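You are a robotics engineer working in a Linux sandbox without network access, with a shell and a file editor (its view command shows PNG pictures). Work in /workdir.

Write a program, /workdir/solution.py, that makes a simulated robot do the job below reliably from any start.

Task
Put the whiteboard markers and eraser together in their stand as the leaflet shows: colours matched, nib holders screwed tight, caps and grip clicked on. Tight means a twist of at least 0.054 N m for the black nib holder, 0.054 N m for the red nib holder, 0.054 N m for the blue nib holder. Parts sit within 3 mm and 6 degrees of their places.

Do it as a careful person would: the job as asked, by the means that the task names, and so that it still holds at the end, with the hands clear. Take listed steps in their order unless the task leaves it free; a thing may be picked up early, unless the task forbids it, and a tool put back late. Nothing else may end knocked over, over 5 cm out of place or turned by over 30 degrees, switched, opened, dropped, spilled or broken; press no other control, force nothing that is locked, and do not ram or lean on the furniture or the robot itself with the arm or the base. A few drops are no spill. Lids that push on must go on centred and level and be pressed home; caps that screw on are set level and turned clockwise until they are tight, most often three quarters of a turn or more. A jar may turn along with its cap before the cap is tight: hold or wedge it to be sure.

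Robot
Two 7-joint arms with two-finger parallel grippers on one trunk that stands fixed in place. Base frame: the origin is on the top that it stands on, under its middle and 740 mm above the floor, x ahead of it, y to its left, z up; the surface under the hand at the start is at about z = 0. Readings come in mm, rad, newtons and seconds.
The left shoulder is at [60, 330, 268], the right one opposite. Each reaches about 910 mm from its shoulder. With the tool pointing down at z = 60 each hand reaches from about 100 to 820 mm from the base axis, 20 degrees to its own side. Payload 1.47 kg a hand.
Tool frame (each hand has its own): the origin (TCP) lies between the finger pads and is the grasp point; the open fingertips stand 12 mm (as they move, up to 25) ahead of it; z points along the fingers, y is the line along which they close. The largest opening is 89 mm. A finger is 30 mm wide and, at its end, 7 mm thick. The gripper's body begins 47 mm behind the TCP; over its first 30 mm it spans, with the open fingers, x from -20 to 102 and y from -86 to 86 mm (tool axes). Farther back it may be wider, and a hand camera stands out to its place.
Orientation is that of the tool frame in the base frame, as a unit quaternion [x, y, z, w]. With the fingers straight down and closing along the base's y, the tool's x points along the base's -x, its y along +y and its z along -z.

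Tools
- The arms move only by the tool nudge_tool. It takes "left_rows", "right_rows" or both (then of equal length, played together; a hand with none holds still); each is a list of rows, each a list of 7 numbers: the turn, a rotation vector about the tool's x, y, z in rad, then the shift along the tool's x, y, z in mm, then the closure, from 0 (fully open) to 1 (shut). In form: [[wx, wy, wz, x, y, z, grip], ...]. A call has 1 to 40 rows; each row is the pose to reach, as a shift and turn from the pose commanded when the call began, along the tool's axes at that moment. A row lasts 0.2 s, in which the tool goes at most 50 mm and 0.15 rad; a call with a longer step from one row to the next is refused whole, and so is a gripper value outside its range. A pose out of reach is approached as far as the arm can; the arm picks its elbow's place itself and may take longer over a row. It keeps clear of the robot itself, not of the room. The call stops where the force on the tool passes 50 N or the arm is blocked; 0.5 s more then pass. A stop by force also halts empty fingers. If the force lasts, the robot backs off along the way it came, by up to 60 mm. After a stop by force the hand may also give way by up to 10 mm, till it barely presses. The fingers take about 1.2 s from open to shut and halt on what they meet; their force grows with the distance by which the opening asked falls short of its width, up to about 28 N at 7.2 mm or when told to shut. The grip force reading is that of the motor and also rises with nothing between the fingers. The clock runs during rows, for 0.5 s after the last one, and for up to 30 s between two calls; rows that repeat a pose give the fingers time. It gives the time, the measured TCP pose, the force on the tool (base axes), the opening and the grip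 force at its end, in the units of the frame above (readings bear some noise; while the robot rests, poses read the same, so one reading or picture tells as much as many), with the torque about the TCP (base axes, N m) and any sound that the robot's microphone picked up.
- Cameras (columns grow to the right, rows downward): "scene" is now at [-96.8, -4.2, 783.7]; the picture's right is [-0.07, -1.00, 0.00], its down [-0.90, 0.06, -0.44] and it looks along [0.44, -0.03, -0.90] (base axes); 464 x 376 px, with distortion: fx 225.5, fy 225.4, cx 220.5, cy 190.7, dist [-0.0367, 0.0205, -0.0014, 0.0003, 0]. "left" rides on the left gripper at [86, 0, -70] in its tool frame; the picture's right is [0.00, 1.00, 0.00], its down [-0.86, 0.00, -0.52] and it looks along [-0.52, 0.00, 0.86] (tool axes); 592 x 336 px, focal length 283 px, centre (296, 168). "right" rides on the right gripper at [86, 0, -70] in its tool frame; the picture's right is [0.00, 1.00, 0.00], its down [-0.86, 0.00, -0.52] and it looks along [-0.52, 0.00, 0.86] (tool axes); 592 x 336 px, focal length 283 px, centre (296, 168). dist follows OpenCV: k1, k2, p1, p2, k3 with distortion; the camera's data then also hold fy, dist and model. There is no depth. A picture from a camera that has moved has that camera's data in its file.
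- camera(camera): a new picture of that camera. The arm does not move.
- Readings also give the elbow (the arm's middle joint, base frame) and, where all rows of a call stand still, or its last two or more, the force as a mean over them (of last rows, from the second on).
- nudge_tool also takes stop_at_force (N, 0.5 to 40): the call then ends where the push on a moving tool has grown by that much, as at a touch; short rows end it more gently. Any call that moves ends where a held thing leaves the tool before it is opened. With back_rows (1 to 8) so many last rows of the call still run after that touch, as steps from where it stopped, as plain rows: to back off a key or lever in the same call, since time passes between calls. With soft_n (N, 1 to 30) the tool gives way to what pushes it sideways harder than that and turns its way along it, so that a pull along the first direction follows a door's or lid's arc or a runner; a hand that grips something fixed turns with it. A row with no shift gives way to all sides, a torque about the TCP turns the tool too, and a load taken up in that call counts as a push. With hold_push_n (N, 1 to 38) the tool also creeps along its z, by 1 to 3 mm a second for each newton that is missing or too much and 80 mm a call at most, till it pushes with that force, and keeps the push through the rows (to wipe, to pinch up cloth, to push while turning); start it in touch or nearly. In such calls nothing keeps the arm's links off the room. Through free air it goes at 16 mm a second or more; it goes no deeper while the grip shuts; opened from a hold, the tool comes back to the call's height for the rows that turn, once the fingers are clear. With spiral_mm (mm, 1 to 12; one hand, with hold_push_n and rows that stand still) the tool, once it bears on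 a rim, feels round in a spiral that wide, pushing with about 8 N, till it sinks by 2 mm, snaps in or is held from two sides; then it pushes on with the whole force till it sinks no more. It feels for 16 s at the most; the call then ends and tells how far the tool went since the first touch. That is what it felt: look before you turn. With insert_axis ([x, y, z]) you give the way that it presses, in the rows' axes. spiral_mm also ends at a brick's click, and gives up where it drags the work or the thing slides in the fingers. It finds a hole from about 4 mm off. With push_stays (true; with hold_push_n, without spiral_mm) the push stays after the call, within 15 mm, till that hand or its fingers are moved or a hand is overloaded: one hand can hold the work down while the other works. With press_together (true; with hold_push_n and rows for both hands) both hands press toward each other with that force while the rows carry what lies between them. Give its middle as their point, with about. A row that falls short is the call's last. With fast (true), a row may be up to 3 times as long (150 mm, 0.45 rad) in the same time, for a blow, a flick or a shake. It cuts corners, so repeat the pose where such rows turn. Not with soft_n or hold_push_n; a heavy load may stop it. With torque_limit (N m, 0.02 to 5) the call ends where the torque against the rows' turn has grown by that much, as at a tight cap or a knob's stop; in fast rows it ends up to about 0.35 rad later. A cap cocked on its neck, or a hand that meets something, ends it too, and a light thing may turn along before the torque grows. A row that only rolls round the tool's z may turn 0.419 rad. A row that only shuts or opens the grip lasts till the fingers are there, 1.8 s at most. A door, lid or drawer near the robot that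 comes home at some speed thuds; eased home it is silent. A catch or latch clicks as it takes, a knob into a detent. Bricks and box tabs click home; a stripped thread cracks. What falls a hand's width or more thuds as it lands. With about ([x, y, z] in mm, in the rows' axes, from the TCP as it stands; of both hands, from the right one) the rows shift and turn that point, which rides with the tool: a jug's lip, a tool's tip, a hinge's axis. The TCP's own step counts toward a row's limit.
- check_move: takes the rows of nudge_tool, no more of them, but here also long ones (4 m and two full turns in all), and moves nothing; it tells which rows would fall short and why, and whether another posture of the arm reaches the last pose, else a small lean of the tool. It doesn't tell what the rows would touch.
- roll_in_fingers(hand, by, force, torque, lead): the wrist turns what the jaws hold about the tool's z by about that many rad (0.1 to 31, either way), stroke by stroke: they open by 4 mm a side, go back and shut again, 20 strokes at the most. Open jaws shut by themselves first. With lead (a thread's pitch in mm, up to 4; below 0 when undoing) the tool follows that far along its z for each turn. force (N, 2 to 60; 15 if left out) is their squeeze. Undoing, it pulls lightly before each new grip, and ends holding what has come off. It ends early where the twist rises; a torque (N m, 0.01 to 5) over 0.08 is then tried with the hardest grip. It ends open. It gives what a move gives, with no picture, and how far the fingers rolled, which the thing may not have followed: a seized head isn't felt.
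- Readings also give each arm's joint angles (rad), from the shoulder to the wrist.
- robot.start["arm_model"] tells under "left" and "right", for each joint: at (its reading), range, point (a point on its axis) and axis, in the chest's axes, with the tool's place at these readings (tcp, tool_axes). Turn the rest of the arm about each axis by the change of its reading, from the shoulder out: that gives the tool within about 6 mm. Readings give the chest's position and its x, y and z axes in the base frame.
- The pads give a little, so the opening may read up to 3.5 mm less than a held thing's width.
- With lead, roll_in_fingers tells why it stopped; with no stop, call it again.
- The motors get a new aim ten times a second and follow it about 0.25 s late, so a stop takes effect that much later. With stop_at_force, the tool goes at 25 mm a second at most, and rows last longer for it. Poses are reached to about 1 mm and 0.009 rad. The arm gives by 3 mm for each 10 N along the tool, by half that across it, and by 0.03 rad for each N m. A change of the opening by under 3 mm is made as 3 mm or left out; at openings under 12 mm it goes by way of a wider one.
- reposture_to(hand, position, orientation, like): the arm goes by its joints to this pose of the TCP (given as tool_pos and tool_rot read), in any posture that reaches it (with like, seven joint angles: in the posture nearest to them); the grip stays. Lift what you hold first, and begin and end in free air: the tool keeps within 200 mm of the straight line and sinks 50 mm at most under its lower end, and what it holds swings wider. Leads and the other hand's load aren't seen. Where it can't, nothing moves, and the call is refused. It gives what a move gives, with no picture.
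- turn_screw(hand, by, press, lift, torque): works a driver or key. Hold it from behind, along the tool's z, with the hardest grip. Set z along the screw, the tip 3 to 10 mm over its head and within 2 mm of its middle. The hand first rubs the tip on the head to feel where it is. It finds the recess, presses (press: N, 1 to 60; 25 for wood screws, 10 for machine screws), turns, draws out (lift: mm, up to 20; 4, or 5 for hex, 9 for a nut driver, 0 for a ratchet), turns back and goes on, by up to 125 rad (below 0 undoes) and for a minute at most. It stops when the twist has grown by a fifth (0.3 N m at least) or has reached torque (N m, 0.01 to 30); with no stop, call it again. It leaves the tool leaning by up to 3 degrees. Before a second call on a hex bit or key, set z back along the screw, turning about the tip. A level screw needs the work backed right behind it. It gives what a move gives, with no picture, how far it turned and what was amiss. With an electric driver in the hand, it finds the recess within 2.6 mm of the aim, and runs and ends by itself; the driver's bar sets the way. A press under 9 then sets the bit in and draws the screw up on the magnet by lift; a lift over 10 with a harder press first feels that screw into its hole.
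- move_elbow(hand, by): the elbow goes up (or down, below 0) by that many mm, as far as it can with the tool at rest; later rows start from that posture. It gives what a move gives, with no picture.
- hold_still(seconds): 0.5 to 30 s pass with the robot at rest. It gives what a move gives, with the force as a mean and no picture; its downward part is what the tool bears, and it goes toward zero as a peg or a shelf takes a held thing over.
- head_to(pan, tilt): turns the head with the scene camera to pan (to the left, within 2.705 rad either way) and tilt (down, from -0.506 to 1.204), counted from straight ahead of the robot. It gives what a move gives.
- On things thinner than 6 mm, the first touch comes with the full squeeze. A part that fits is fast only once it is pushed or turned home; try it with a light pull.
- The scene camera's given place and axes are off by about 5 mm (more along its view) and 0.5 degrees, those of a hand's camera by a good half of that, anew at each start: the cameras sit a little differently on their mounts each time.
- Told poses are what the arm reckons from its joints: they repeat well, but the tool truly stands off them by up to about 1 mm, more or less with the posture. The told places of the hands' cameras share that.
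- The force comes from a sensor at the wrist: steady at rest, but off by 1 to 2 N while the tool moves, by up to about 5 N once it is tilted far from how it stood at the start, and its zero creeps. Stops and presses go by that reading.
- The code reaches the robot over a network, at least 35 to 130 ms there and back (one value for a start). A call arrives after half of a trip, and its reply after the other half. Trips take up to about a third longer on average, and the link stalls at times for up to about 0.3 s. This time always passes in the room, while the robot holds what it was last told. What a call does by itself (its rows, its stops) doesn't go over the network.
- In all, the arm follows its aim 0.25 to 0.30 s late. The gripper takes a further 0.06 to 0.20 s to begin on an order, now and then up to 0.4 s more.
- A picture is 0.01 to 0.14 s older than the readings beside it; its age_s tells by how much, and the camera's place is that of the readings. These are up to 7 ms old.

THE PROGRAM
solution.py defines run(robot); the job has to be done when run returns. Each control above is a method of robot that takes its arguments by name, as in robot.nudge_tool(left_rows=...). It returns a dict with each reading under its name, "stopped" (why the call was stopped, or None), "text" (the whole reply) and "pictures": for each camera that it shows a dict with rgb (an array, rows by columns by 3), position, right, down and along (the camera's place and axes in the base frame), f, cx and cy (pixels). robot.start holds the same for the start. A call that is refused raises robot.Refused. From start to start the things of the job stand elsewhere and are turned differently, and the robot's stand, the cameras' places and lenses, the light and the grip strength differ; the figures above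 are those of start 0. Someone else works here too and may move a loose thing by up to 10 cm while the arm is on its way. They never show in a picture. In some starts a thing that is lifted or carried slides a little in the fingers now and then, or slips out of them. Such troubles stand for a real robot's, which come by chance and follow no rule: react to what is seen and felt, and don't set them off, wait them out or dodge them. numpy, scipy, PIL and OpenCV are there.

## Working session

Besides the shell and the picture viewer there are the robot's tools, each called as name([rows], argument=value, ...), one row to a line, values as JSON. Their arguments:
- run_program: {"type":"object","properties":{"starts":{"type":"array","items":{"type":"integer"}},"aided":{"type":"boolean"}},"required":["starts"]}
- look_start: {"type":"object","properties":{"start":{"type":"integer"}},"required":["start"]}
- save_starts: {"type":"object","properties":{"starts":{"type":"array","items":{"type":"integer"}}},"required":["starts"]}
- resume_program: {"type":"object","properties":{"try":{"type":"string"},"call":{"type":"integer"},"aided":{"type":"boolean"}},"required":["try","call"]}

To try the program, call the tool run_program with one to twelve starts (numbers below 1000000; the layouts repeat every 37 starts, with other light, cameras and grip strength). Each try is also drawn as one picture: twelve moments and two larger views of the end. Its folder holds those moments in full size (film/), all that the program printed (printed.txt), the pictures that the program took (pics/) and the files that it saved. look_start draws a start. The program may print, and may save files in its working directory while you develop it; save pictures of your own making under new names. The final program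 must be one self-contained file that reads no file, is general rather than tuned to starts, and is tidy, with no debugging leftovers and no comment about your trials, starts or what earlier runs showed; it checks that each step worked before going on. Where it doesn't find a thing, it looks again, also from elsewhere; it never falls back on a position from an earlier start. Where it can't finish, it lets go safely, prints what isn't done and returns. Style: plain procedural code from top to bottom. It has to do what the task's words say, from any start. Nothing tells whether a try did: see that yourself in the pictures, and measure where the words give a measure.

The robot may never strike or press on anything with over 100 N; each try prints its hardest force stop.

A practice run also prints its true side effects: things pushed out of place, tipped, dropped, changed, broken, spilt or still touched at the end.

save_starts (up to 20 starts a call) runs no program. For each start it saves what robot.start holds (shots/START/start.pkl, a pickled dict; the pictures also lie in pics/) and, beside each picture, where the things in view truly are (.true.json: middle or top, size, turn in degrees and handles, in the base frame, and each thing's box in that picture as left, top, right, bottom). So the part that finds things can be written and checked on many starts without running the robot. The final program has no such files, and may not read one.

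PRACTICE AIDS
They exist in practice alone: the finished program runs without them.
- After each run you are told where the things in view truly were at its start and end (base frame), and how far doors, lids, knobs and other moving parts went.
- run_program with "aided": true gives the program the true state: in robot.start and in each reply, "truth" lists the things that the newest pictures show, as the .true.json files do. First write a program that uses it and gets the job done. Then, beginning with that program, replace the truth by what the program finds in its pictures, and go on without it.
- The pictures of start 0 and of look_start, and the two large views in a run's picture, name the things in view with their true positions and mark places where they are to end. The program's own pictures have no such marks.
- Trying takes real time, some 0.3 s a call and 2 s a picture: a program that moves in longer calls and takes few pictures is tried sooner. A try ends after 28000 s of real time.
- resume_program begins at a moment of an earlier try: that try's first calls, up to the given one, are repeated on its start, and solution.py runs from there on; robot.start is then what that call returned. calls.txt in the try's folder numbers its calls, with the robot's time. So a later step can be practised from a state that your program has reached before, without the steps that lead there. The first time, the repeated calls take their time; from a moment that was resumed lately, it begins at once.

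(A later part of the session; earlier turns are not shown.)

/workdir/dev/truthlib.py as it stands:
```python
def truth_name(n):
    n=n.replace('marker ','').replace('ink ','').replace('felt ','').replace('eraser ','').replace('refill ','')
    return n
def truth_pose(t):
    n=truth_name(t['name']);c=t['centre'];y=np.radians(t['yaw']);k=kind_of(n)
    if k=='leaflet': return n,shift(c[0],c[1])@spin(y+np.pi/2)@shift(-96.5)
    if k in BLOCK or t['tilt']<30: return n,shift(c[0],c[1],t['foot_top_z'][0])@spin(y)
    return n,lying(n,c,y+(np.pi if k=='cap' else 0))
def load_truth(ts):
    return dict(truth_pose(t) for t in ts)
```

```bash
cd /workdir; wc -l src/*; cat dev/build.sh; cat dev/sum.sh; cat dev/lg.sh; ls runs 2>/dev/null | tail -5; ls
```

```text
    21 src/05_debug.py
   304 src/10_geometry.py
   131 src/20_clearance.py
   223 src/30_motion.py
   339 src/40_vision.py
   381 src/45_recognition.py
   211 src/50_planning.py
   432 src/60_skills.py
    82 src/70_job.py
  2124 total
#!/bin/bash
# build.sh        -> solution.py with logging ;  build.sh final -> stripped
cd /workdir/src
if [ "$1" = final ]; then cat 10_* [2-9]*.py | grep -v '# dbg$' > ../solution.py
else cat 10_* 05_* [2-9]*.py ../dev/truthlib.py > ../solution.py; fi
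cd ..; python3 -m py_compile solution.py && rm -rf __pycache__; wc -l solution.py
#!/bin/bash
# sum.sh run : only the unusual lines of every start of a run
for d in /workdir/runs/$1_start*; do echo "--- $(basename $d) pics $(ls $d/v*.pkl | wc -l) taps $(grep -c ' tap ' $d/log.txt) finds $(grep -c ' find ' $d/log.txt)"
grep -E "calibrate [a-z]* 0\.[0-6]|LOST|SHORT|NOT IN|LAST|moved|touched|returned| lost |gone|refused|not arr|off the way|no way|laid|FINAL|screwed.*False|None \(|\* .*stopped" $d/log.txt | sed 's/np.float64//g; s/  */ /g; s/stopped in row [0-9]* //; s/; the commanded pose is now the measured one//; s/nudge_tool//' | cut -c1-${W:-100} | head -${N:-14}
grep -E " (felt|down|press) " $d/log.txt | sed -E 's/\[ */[/g; s/  */ /g; s/nib holder/nib/; s/(black|red|blue) //' | awk '{ if($2=="felt") printf "f%s%s ", $4, ($3=="True"?"":"!"); else if($2=="down") {gsub(/\]/,"",$7); printf "%s%.0f ", substr($3,1,3), $7} else {gsub(/\]/,"",$6); printf "P%.0f ", $6} } END {print ""}' | cut -c1-400
done
#!/bin/bash
# lg.sh run start from to [exclude]
awk -v a=${3:-0} -v b=${4:-99999} '$1>=a && $1<=b' /workdir/runs/$1_start$2/log.txt | grep -v "^ *[0-9.]* *\(${5:-bear\|hard\|turned\|stroke\|picture\|gate\|=====}\)" | sed 's/np.float64//g; s/  */ /g; s/stopped in row [0-9]* //; s/; the commanded pose is now the measured one//; s/nudge_tool//' | cut -c1-${W:-130} | awk '{k=$2 $3 $4; if(k==p && $2=="find"){n++; next} if(n) print "   (+" n ")"; n=0; p=k; print}'
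038_start78
038_start80
038_start81
038_start83
038_start84
dev
pics
runs
shots
solution.py
src
start0
view
```

```bash
cd /workdir; W=140 dev/lg.sh 038 66 150 400 | tail -50; echo; tail -5 runs/038_start66/printed.txt | cut -c1-300
```

```text
 192.1 follow stand [0.07 1.4 ] 0.3 sup 1.00 agr 1.00 sight 0.09 r 441 steep 0.41
 192.1 follow rack [ 0.27 -0.96] -0.6 sup 0.89 agr 1.00 sight 0.74 r 236 steep 0.78
 197.6 gripped blue barrel left 20.4 [ 0.04 -0.13 0.2 ] [0.4 0.1 0.3]
 205.4 follow stand [0.14 0.18] 0.0 sup 0.98 agr 0.99 sight 0.57 r 179 steep 0.88
 210.8 down barrel True [ 0.75 -0.49 0.3 ] [ 0.3 -0.2 0.6] 20.4
 214.0 follow stand [ 0.07 -0.28] 0.0 sup 1.00 agr 1.00 sight 0.56 r 212 steep 0.92
 214.0 noted blue cap ['[-0.1 3.6 -0.5]'] r 289 oriented
 214.0 shown blue barrel 1.00
 214.0 plan black cartridge left (0.0, (0.21), (0.25))
 220.1 follow stand [-0.55 0.46] 0.1 sup 1.00 agr 0.98 sight 0.69 r 435 steep 0.49
 220.1 follow rack [ 0.36 -0.62] 0.1 sup 0.94 agr 0.98 sight 0.58 r 223 steep 0.98
 220.1 noted red nib holder ['[0.6 4. 0.1]'] r 303 
 226.5 gripped black cartridge left 12.0 [ 0.04 -0.37 0.66] [-0.1 0.3 0.2]
 232.8 DROP black cartridge 1 [480.4 234.2 247.1]
 234.3 *  None ['heard: thud']
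 234.3 hold black cartridge [ -8.31 65.19 187.33] 90 w 44.7 
 235.7 hold black cartridge [ -8.31 65.19 187.33] 90 w 0.0 
 235.7 LOST black cartridge [480.4 234.3 247.1]
 235.7 find 1 black cartridge spot [475. 200. 10.] doubt 1300
 239.4 follow stand [-1.82 1.29] 0.0 sup 0.99 agr 1.00 sight 0.53 r 361 steep 0.54
 239.4 follow rack [-0.64 0.48] 0.2 sup 0.73 agr 0.78 sight 0.12 r 206 steep 0.97
 239.4 shown black cartridge 0.70
 239.4 returned black cartridge [475.58 246.44 12. ]
 239.4 noted pad ['[ 1.4 2.5 -2. ]'] r 299 
 239.4 shade blue cap 0.46 0.53
 239.4 noted blue cap ['[ 1.8 1.8 -0.5]'] r 260 oriented
 239.4 follow stand [-1.75 0.82] 0.0 sup 0.99 agr 1.00 sight 0.53 r 361 steep 0.54
 239.4 follow rack [-0.94 0.38] 0.2 sup 0.73 agr 0.78 sight 0.12 r 207 steep 0.97
 239.4 noted pad ['[ 1.2 2.5 -2. ]'] r 299 
 239.4 shade blue cap 0.49 0.53
 239.4 noted blue cap ['[ 1.9 2. -0.5]'] r 261 oriented
 239.4 shown black cartridge 0.66
 239.4 plan red cartridge left (0.45, (0.23), (0.35))
 245.5 follow rack [-0.47 1.41] 0.1 sup 1.00 agr 1.00 sight 0.59 r 268 steep 0.90
 252.6 gripped red cartridge left 12.0 [ 0.42 -0.4 0.02] [-0.1 0.5 0. ]
 261.3 follow stand [0.52 0.36] -0.0 sup 0.99 agr 0.99 sight 0.96 r 286 steep 0.95
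 261.3 follow rack [ 1.83 -2.54] -0.2 sup 1.00 agr 1.00 sight 0.50 r 393 steep 0.71
 269.6 down cartridge False [0.31 0.42 0.34] [0.3 0.1 0.1] 12.0
 273.6 follow stand [ 0.07 -0.15] -0.0 sup 0.99 agr 0.99 sight 1.00 r 321 steep 0.96
 273.6 follow rack [ 1.79 -2.43] -0.2 sup 0.97 agr 0.99 sight 0.74 r 420 steep 0.75
 273.6 shown red cartridge 0.99
 273.6 plan blue cartridge left (0.0, (0.37), (0.35))
 279.5 follow stand [-1.13 0.86] 0.1 sup 1.00 agr 1.00 sight 0.26 r 447 steep 0.48
 279.5 follow rack [ 0.49 -0.84] -0.0 sup 0.98 agr 0.92 sight 0.94 r 233 steep 0.95
 286.0 gripped blue cartridge left 12.0 [ 0.43 -0.85 -0.34] [0.1 0.2 0. ]
 294.3 follow stand [-0.45 -0.12] 0.0 sup 0.99 agr 1.00 sight 0.78 r 264 steep 0.95
 303.5 down cartridge False [-0.68 0.37 0.86] [ 1.7 -1.2 0.1] 12.0
 308.4 follow stand [ 0.01 -0.22] -0.0 sup 0.99 agr 1.00 sight 0.80 r 298 steep 0.96
 308.4 shown blue cartridge 0.99
 315.2 FINAL ['black barrel', 'red barrel', 'blue barrel', 'black cartridge', 'red cartridge', 'blue cartridge']
```

```bash
cd /workdir; cat src/70_job.py src/60_skills.py
```

```text
# ---------------------------------------------------------------------------------------- the job

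def get_bearings(robot):
    """Calibrate the hand cameras, find the table and the leaflet, then the stand and the parts."""
    now.update({key: value for key, value in robot.start.items() if key != "pictures"})
    opening.update({hand: FULLY_OPEN for hand in HANDS})
    slots.update({colour + " " + kind: (x, y) for kind, y in RACK_ROWS.items() for colour, x in zip(COLOURS, RACK_COLUMNS)})
    racked.extend(slots)
    for hand in HANDS:
        calibrate(prepare(hand, robot.start["pictures"][hand]))
    views = [prepare("scene", robot.start["pictures"]["scene"])]
    for pan in (0.0, -0.9, 0.9, None):
        find_table(views)
        find_leaflet(views)
        if "leaflet" in things or pan is None:
            break
        ask(robot, "head_to", pan=pan, tilt=1.0)
        views.append(take_picture(robot, "scene"))
    find(robot, PARTS)


def bring_to_seat(robot, name):
    """Fetch a part and put it in its seat; one that lies awkwardly is first moved to a free spot."""
    moves = 0
    for _ in range(8):
        if not find(robot, [name]) or name in seated:
            break
        if kind_of(name) == "cap":
            find_open_end(robot, name)
            if name not in things:
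                continue
        plan = plan_pick(name)
        note("plan", name, plan and plan[1], CHOICE[0])  # dbg
        awkward = not plan or (plan[0] > 3.2 and not moves and name not in racked)
        if awkward or (kind_of(name) == "cap" and name not in oriented and not moves):
            plan, awkward = plan_move(name), True
        if not plan:
            rake_out(robot, name)
        elif pick_up(robot, name, plan):
            sounds.clear()
            if not awkward and put_in(robot, plan[1]):
                seated.append(name)
                break
            lay_down(robot, plan[1])
            moves += 1
    return name in seated


def fit_part(robot, name):
    """Seat a part and make it fast; tells whether that worked."""
    fasten = {"nib holder": screw_tight, "cap": press_home, "grip": press_home}.get(kind_of(name))
    for attempt in range(5):
        if not (name in seated or bring_to_seat(robot, name)) or not find(robot, []):
            return False
        if fasten and fasten(robot, name):
            return True
        if not is_in_place(robot, name):
            note("NOT IN PLACE", name)  # dbg
            lose_track(name)
        elif not fasten:
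            return True
        elif attempt % 2 and fasten is press_home:
            plan = plan_move(name)
            if plan and pick_up(robot, name, plan):
                lay_down(robot, plan[1])
    return False


def run(robot):
    ROBOT[0] = robot  # dbg
    get_bearings(robot)
    for _, step_parts in itertools.groupby(PARTS, kind_of):
        for name in 2 * list(step_parts):
            if name not in done: note("=====", name)  # dbg
            if name not in done and RESTS_ON[name] in done + ["stand"] and fit_part(robot, name):
                done.append(name)
                things[name] = seat_of(name)
    for hand in HANDS:
        stand_aside(robot, hand)
    take_picture(robot, "scene"); note("FINAL", FINAL())  # dbg
    left_over = [name for name in PARTS if name not in done]
    print("Not done: " + ", ".join(left_over) if left_over else "The markers and the eraser are together in their stand.")
# ---------------------------------------------------------------------------------------- looking

def arrive(robot, plan):
    """Go to the first pose of a plan; where that fails, the plan is shunned from then on."""
    _, hand, chain, poses = plan
    if travel(robot, hand, chain) and settle(robot, hand, poses[0], 1.5):
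        return True
    note("not arrived", hand, chain[0], joints_of(hand))  # dbg
    shunned.append(plan)
    return False


def arrive_by(robot, planner):
    """Plan and go, anew where the way proves shut; gives the plan that got there, or None."""
    for _ in range(3):
        plan = planner()
        if not plan or arrive(robot, plan):
            return plan
    return None


def look(robot, hand, focus=None, earlier=()):
    view = take_picture(robot, hand)
    take_stock([*earlier, view], focus)
    return view


def look_from(robot, plan, focus=None, earlier=()):
    """Carry out a plan for a view; gives the picture, or None."""
    if plan is None or plan[1] in held:
        return None
    set_fingers(robot, plan[1], FULLY_OPEN)
    return look(robot, plan[1], focus, earlier) if arrive(robot, plan) else None


def scan(robot, names):
    """Look over the table, outward from where the things were last seen, till they are all found."""
    cells, spare = table_cells(25)
    doubt, views = 1.0 * (spare > 0), []
    for _ in range(50):
        missing = [name for name in names if name not in things]
        if not missing or len(views) == 24:
            break
        likely = np.exp(-np.linalg.norm((cells - last_seen.get(missing[0], MIDDLE))[:, :2], axis=1) / 220) * doubt
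        candidates = np.argsort(-likely)[:300:3]
        nearness = np.exp(-np.linalg.norm(cells[candidates, None] - cells, axis=2) ** 2 / 150 ** 2)
        spot = cells[candidates[np.argmax(nearness @ likely * doubt[candidates])]]
        doubt[np.linalg.norm(cells - spot, axis=1) < 45] *= 0.3
        headings = ALL_ROUND[::2] + chance.random()
        note("find", len(missing), missing[0], "spot", spot, "doubt %.0f" % doubt.sum())  # dbg
        away = 270 if missing[0] in last_seen and len(views) < 2 else 400
        some = headings if len(views) < 6 else chance.permutation(headings)[:4]
        plan = plan_view(spot, away, (0.3, 0.65), some) or plan_view(spot, 290, (0.1, 0.5, 0.9), headings)
        view = look_from(robot, plan, earlier=views[-4:])
        if view:
            views.append(view)
            doubt[well_seen(view, cells)] *= 0.06
    return all(name in things for name in names)


def find(robot, names):
    """Make sure of the things' places; the stand and the rack come first, as the parts are told from them."""
    return scan(robot, missing_holders()) and scan(robot, names)


def is_in_place(robot, name):
    """See that a part stands in its seat: from where the nearer hand is, or else from a better place."""
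    view = look(robot, min(HANDS, key=lambda hand: distance(tool_of(hand), seat_of(name))))
    for slants in ((0.65, 0.9), (0.5, 0.8), None):
        shown = is_shown(view, name, things[name]) if view and "stand" in things else None
        if shown is not None or slants is None or not find(robot, []):
            return shown is not False
        top = carry(seat_of(name), (0, 0, length_of(name)))
        view = look_from(robot, plan_view(top, 210, slants, ALL_ROUND[::2] + chance.random()))


def find_open_end(robot, name):
    """Look into a lying cap from either end, till it is clear which end is open."""
    for slant, side in ((0.95, 0), (0.95, 0.4), (0.78, 0.55)):
        if name in oriented or name not in things:
            return
        axis = heading_of(things[name][:3, 2])
        headings = [axis + turn + offset for turn in (0, np.pi) for offset in {-side, side}]
        look_from(robot, plan_view(middle_of(name), 190, (slant,), headings, skip=[name]), name)


# --------------------------------------------------------------------------------------- handling

def grips(hand, thickness):
    return -3.5 < width_of(hand) - thickness < 2


def holds_well(hand):
    """The fingers close further when a part has slid to their edge."""
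    return hand in held and width_of(hand) > girth[hand] - 1.3


def height_over(hand, pose):
    return tool_of(hand)[2, 3] - pose[2, 3]


def bear(robot, hand, unloaded, push, aim=None):
    """Bring the tool's push to a force (base axes), in small steps that may keep it over an aim."""
    for _ in range(14):
        here, missing = tool_of(hand), push + force_on(hand) - unloaded
        if abs(missing[2]) < 2 and np.linalg.norm(missing[:2]) < 2 + (aim is not None) * abs(push[2]) / 6:
            return
        target = here if aim is None else aim
        move = np.clip((target - here)[:3, 3] + 0.3 * missing, -2.5, 2.5)
        move[2] = np.clip(0.55 * missing[2], -4.5, 6)
        nudge(robot, hand, [row(hand, np.cross(here[:3, 2], target[:3, 2]) @ here[:3, :3], move @ here[:3, :3])])
        note("   bear", push, force_on(hand) - unloaded, (tool_of(hand) - target)[:3, 3], sounds[-1:])  # dbg


def ease_off(robot, hand, unloaded, aim=None):
    bear(robot, hand, unloaded, np.zeros(3), aim)


def squeezed(grasp):
    """A part that lay askew between the fingers is turned into line with them."""
    origin, axis = grasp[:3, 3], grasp[:3, 2]
    if abs(axis[1]) < 0.15:
        return grasp
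    pivot = origin - axis * origin[1] / axis[1]
    return frame(pivot, Rotation.align_vectors([axis * (1, 0, 1)], [axis])[0].as_matrix()) @ shift(*-pivot) @ grasp


def pick_up(robot, name, plan):
    """Take a part as planned, after a last look at it."""
    _, hand, _, (above, tool) = plan
    believed, width = things[name], span_of(name, tool)
    set_fingers(robot, hand, width)
    if not arrive(robot, plan):
        return False
    look(robot, hand, name)
    if name not in things:
        return False
    change = things[name] @ inverse(believed)
    above, tool = change @ above, change @ tool
    if (distance(things[name], believed) > 15 or np.linalg.norm(turn_between(things[name], believed)) > 0.3
            or hand_room(tool, hand_balls(width), obstacles([name])) < -3):
        note("moved", name, believed[:3, 3], things[name][:3, 3])  # dbg
        return False
    if settle(robot, hand, above) and not glide(robot, hand, tool, 5, stop_at_force=5):
        note("touched", name, (tool_of(hand) - tool)[:3, 3], force_on(hand))  # dbg
        glide(robot, hand, shift(z=1.5) @ tool_of(hand))
    elif is_at(hand, tool, 4):
        settle(robot, hand, tool)
    if not is_at(hand, tool, 4):
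        note("SHORT", name, (tool_of(hand) - tool)[:3, 3])  # dbg
        shunned.append(plan)
        glide(robot, hand, above, 12)
        return False
    set_fingers(robot, hand, 0)
    note("gripped", name, hand, width_of(hand), (tool_of(hand) - tool)[:3, 3], force_on(hand))  # dbg
    if thickness_of(name) - 3.5 < width_of(hand) < width - FINGER_GAP + 3:
        (taken_upright.add if is_upright(things[name]) else taken_upright.discard)(name)
        held[hand], girth[hand] = (name, squeezed(inverse(tool) @ things[name])), width_of(hand)
        above = above @ inverse(tool) @ tool_of(hand)
    else:
        set_fingers(robot, hand, width)
    lose_track(name)
    let_go_at.pop(name, None)
    glide(robot, hand, above, 12)
    return hand in held


def rake_out(robot, name):
    """Push or roll a part to where the fingers can get round it; afterwards it has to be found anew."""
    plan, believed = name not in racked and plan_rake(name), middle_of(name)
    if plan:
        _, hand, _, (above, start, end) = plan
        set_fingers(robot, hand, 0)
        if arrive(robot, plan) and look(robot, hand, name) and name in things and np.linalg.norm(middle_of(name) - believed) < 4:
            glide(robot, hand, start, 2.5, stop_at_force=3)
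            note("rake", name, (tool_of(hand) - start)[:3, 3], force_on(hand), (end - start)[:3, 3], start[:3, 2])  # dbg
            if not is_at(hand, start, 9) or not glide(robot, hand, end @ inverse(start) @ tool_of(hand), 5, stop_at_force=7):
                shunned.append(plan)
            note("raked", name, (tool_of(hand) - end)[:3, 3], force_on(hand))  # dbg
            glide(robot, hand, above @ inverse(start) @ tool_of(hand), 12)
        elif name in things:
            return
    lose_track(name)


def release(robot, hand, pose, way_out):
    """Open the fingers from a part that now rests at the pose, and draw them away."""
    name, _ = held.pop(hand)
    things[name], trust[name], let_go_at[name] = pose, 1, middle_of(name, pose)
    set_fingers(robot, hand, width_of(hand) + FINGER_GAP)
    glide(robot, hand, way_out, 12)


def lay_down(robot, hand):
    """Set the part in a hand down on a free spot of the table; failing that, on whatever is below it."""
    for _ in range(4):
        plan = hand in held and plan_laying(hand)
        if plan and arrive(robot, plan) and hand in held:
            (name, grasp), (above, tool), unloaded = held[hand], plan[3], force_on(hand)
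            if is_bare(look(robot, hand), middle_of(name, tool @ grasp)):
                glide(robot, hand, shift(z=20) @ tool, 8, stop_at_force=4)
                glide(robot, hand, tool, 2.5, stop_at_force=3)
            if hand in held and height_over(hand, tool) < 15:
                ease_off(robot, hand, unloaded)
                release(robot, hand, shift(z=-0.5) @ tool @ grasp, above)
                note("laid", name, things[name][:3, 3])  # dbg
                return
            glide(robot, hand, above)
            shunned.append(plan)
    if hand in held:
        (name, grasp), above = held[hand], tool_of(hand)
        note("LAST RESORT", name, above[:3, 3])  # dbg
        glide(robot, hand, shift(z=-above[2, 3]) @ above, 8, stop_at_force=3)
        if hand in held:
            release(robot, hand, tool_of(hand) @ grasp, above)
        lose_track(name)


def line_up(robot, hand):
    """Look at the stand and the held part, and bring the part over its seat; gives the poses of seating."""
    for _ in range(3):
        if not holds_well(hand):
            return None
        look(robot, hand)
        if "stand" not in things:
            return None
        name, grasp = held[hand]
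        turn = heading_of((inverse(seat_of(name)) @ tool_of(hand) @ grasp)[:2, 0])
        if kind_of(name) in BLOCK:
            turn = np.round(turn / np.pi) * np.pi
        poses = seating(name, seat_of(name) @ spin(turn) @ inverse(grasp))
        if not is_at(hand, poses[1], 25) or hand_room(poses[2], hand_balls(width_of(hand)), obstacles([name])) < -5:
            return None
        if is_at(hand, poses[1], 4):
            return poses
        settle(robot, hand, poses[1])
    return None


def tap_round(robot, hand, spots):
    """Press the held part lightly on what it rests on, at one spot after another; tells whether it sank."""
    sunk = tool_of(hand)[2, 3] - 1.6
    step(robot, hand, [(0, 0, -2), (0, 0, -3.5)])
    for x, y in np.diff(spots, axis=0):
        note("   tap", "%.1f" % (tool_of(hand)[2, 3] - sunk - 1.6), tool_of(hand)[:2, 3], force_on(hand))  # dbg
        if not holds_well(hand) or tool_of(hand)[2, 3] < sunk:
            break
        step(robot, hand, [(0, 0, 5.5), (x, y, 5.5), (x, y, 5.5), (x, y, 2), (x, y, 0)])
    return tool_of(hand)[2, 3] < sunk


def wriggle(robot, hand, unloaded):
    """Feel for a barrel's socket in a spiral, and twist the barrel where it sticks; tells whether it sank."""
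    grasp, sunk = held[hand][1], tool_of(hand)[2, 3] - 7
    nudge(robot, hand, [row(hand)] * 2, hold_push_n=6, spiral_mm=4, insert_axis=(-grasp[:3, 2]).tolist())
    for turn in (0.3, -0.3, -0.3, 0.3):
        note("   tap", "%.1f" % (tool_of(hand)[2, 3] - sunk - 7), tool_of(hand)[:2, 3], force_on(hand))  # dbg
        if not holds_well(hand) or tool_of(hand)[2, 3] < sunk:
            break
        bear(robot, hand, unloaded, -5 * UP)
        nudge(robot, hand, [row(hand, turn * k / 3 * grasp[:3, 2]) for k in (1, 2, 3)], about=grasp[:3, 3].tolist())
    return tool_of(hand)[2, 3] < sunk


def level_shift(tool, across, along):
    return shift(*(across * np.cross(tool[:3, 1], UP) + along * tool[:3, 1]))


def feel_slide(robot, hand, above, name):
    """Touch the held part on the rim of its seat; gives how much lower it hangs in the fingers than was thought."""
    balls, solids = hand_balls(width_of(hand)), obstacles([RESTS_ON[name]])
    starts = [level_shift(above, *side * np.array(ON_RIM[kind_of(name)])) @ above for side in (1, -1)]
    start = max(starts, key=lambda pose: hand_room(shift(z=-WAITS_ABOVE) @ pose, balls, solids))
    settle(robot, hand, start, stop_at_force=5)
    touched = not glide(robot, hand, shift(z=-WAITS_ABOVE - 5.5) @ start, 2.5, stop_at_force=3.5)
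    slide = height_over(hand, start) + WAITS_ABOVE
    note("felt", touched, "%.1f" % slide, force_on(hand))  # dbg
    glide(robot, hand, start)
    return slide if touched else 0


def lower_into_seat(robot, hand, let_go, entrance):
    """Lower the held part till it rests, feeling for the way in where it meets a rim; tells whether it is in."""
    kind, unloaded = kind_of(held[hand][0]), force_on(hand)
    hangs = kind == "cartridge"
    for _ in range(6):
        lowest = shift(z=-height_over(hand, let_go) - (0 if hangs else 5)) @ tool_of(hand)
        rests = not glide(robot, hand, lowest, 2.5, stop_at_force=3.5) or (force_on(hand) - unloaded)[2] > 1.5
        height = height_over(hand, let_go)
        deep = height < SEATED_WITHIN[kind] or "snap" in sounds
        note("down", kind, rests, (tool_of(hand) - let_go)[:3, 3], force_on(hand) - unloaded, width_of(hand))  # dbg
        if not holds_well(hand) or not rests or height > entrance + 12 or (deep and kind != "nib holder"):
            break
        if kind == "barrel":
            sank = wriggle(robot, hand, unloaded)
        else:
            spread = TAP_SPREAD[kind] * (1 if height > entrance - 8 else 0.5)
            sank = tap_round(robot, hand, THREAD_TAPS if deep else RIM_TAPS * spread)
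        ease_off(robot, hand, unloaded)
        if not sank:
            break
    ease_off(robot, hand, unloaded)
    return holds_well(hand) and deep and (rests or hangs)


def put_in(robot, hand):
    """Bring the held part into its seat and let it go there."""
    name, grasp = held[hand]
    kind = kind_of(name)
    plan = arrive_by(robot, lambda: holds_well(hand) and plan_seating(hand, name, grasp))
    if not plan or not holds_well(hand) or not settle(robot, hand, plan[3][1], stop_at_force=5):
        return False
    for attempt, offset in enumerate((0, 4.5, -4.5)):
        poses = line_up(robot, hand)
        if not poses:
            break
        high, above, let_go = (level_shift(pose, offset, 0) @ pose for pose in poses)
        entrance = (above - let_go)[2, 3] - WAITS_ABOVE
        if kind in ON_RIM:
            let_go = shift(z=feel_slide(robot, hand, above, name)) @ let_go
        if settle(robot, hand, above, stop_at_force=5) and holds_well(hand) and lower_into_seat(robot, hand, let_go, entrance):
            release(robot, hand, waiting_pose_of(name), high)
            return True
        upside_down = kind == "cap" and attempt and height_over(hand, let_go) > 20
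        settle(robot, hand, shift(z=-height_over(hand, above)) @ tool_of(hand))
        if hand in held and upside_down:
            held[hand] = name, end_for_end(name, grasp)
            taken_upright.discard(name)
            break
    glide(robot, hand, shift(z=-height_over(hand, plan[3][0])) @ tool_of(hand))
    return False


def over_seat(robot, name, plan, width):
    """Go above a part that waits in its seat and look again; gives the plan's poses, brought up to date."""
    if plan is None:
        return None
    planned = seat_of(name)
    set_fingers(robot, plan[1], max(width, 40))
    if not arrive(robot, plan):
        return None
    view = look(robot, plan[1])
    if "stand" not in things or distance(seat_of(name), planned) > 12 or is_shown(view, name, things[name]) is False:
        return None
    set_fingers(robot, plan[1], width)
    poses = [seat_of(name) @ inverse(planned) @ pose for pose in plan[3]]
    return poses if settle(robot, plan[1], poses[0]) else None


def twist(robot, hand, angle, **options):
    count = int(abs(angle) / 0.4) + 1
    nudge(robot, hand, [row(hand, (0, 0, angle * k / count)) for k in range(1, count + 1)], **options)


def screw_tight(robot, name):
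    """Run a nib holder down under a light push, then twist it home."""
    plan = plan_strokes(name)
    poses = over_seat(robot, name, plan, STEM + FINGER_GAP)
    if not poses:
        return False
    hand, stroke = plan[1], sum(turn_between(a, b)[2] for a, b in zip(poses, poses[1:]))
    turned, hard_strokes, tight = 0.0, 0, False
    while not tight and stroke > 0.6 and turned < 2.5 * RUN_DOWN and hard_strokes < 4:
        aim = shift(z=max(RESTS_HIGH["nib holder"] + 2.5 - turned * PITCH / (2 * np.pi), 2)) @ poses[1]
        if not settle(robot, hand, aim, **({} if turned else {"stop_at_force": 5})):
            break
        unloaded = force_on(hand)
        set_fingers(robot, hand, 0)
        note("stroke", name, hand, "%.1f of %.1f" % (turned, stroke), width_of(hand), force_on(hand) - unloaded, joints_of(hand), TWIST(name))  # dbg
        if not STEM - 3.5 < width_of(hand) < thickness_of(name) + 2:
            break
        if turned < RUN_DOWN or not grips(hand, STEM):
            twist(robot, hand, stroke, hold_push_n=6 if turned < RUN_DOWN else 14)
            note("   turned", (tool_of(hand) - poses[1])[:3, 3], force_on(hand) - unloaded, now[hand + "_moment"])  # dbg
        else:
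            hard_strokes += 1
            tight = twist_home(robot, hand, aim, unloaded, stroke)
        made = wrap(heading_of(aim[:2, 0]) - heading_of(tool_of(hand)[:2, 0]), -0.5)
        turned, stroke = turned + made, stroke if made > stroke - 0.2 else made - 0.3
        ease_off(robot, hand, unloaded, aim)
        set_fingers(robot, hand, STEM + FINGER_GAP)
        if not tight:
            twist(robot, hand, -made)
    if not tight:
        shunned.append(plan)
    note("screwed", name, tight, TWIST(name))  # dbg
    set_fingers(robot, hand, STEM + FINGER_GAP)
    glide(robot, hand, shift(z=50) @ tool_of(hand), 12)
    return tight


def twist_home(robot, hand, aim, unloaded, stroke):
    """One stroke with the barrel wedged in its socket; tells whether the twist rose well past tight.

    The push goes down and along the stand, toward its middle, where it can neither slide nor tip it.
    """
    slack, steps, high_readings = now[hand + "_moment"][2], max(int(stroke / 0.3), 6), 0
    bear(robot, hand, unloaded, -30 * UP, aim)
    for count in range(steps):
        bear(robot, hand, unloaded, min(6 + 0.5 * count, 10) * things["stand"][:3, 0] - 32 * UP)
        twist(robot, hand, stroke / steps)
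        high_readings += count > 0 and now[hand + "_moment"][2] - slack > 1.35 * TIGHT
        note("   hard", (tool_of(hand) - aim)[:3, 3], force_on(hand) - unloaded, now[hand + "_moment"], slack, TWIST(seated[-1]))  # dbg
        if high_readings == 2:
            break
    bear(robot, hand, unloaded, -30 * UP)
    return high_readings == 2


def press_home(robot, name):
    """Press on a cap or the grip with shut fingers till it snaps on."""
    plan = plan_press(name)
    poses = over_seat(robot, name, plan, 0)
    if not poses:
        return False
    hand, (above, tool) = plan[1], poses
    unloaded = force_on(hand)
    if glide(robot, hand, shift(z=10) @ tool, 5, stop_at_force=4):
        glide(robot, hand, shift(z=-4) @ tool, 1.5, stop_at_force=3)
    aim = tool_of(hand)
    note("press", name, (aim - tool)[:3, 3], force_on(hand) - unloaded)  # dbg
    if -2.5 < height_over(hand, tool) < 5:
        for force in range(10, 47, 6):
            snapped = "snap" in sounds
            bear(robot, hand, unloaded, -force * UP, aim)
            if snapped:
                break
    ease_off(robot, hand, unloaded, aim)
    glide(robot, hand, above, 12)
    return "snap" in sounds
```

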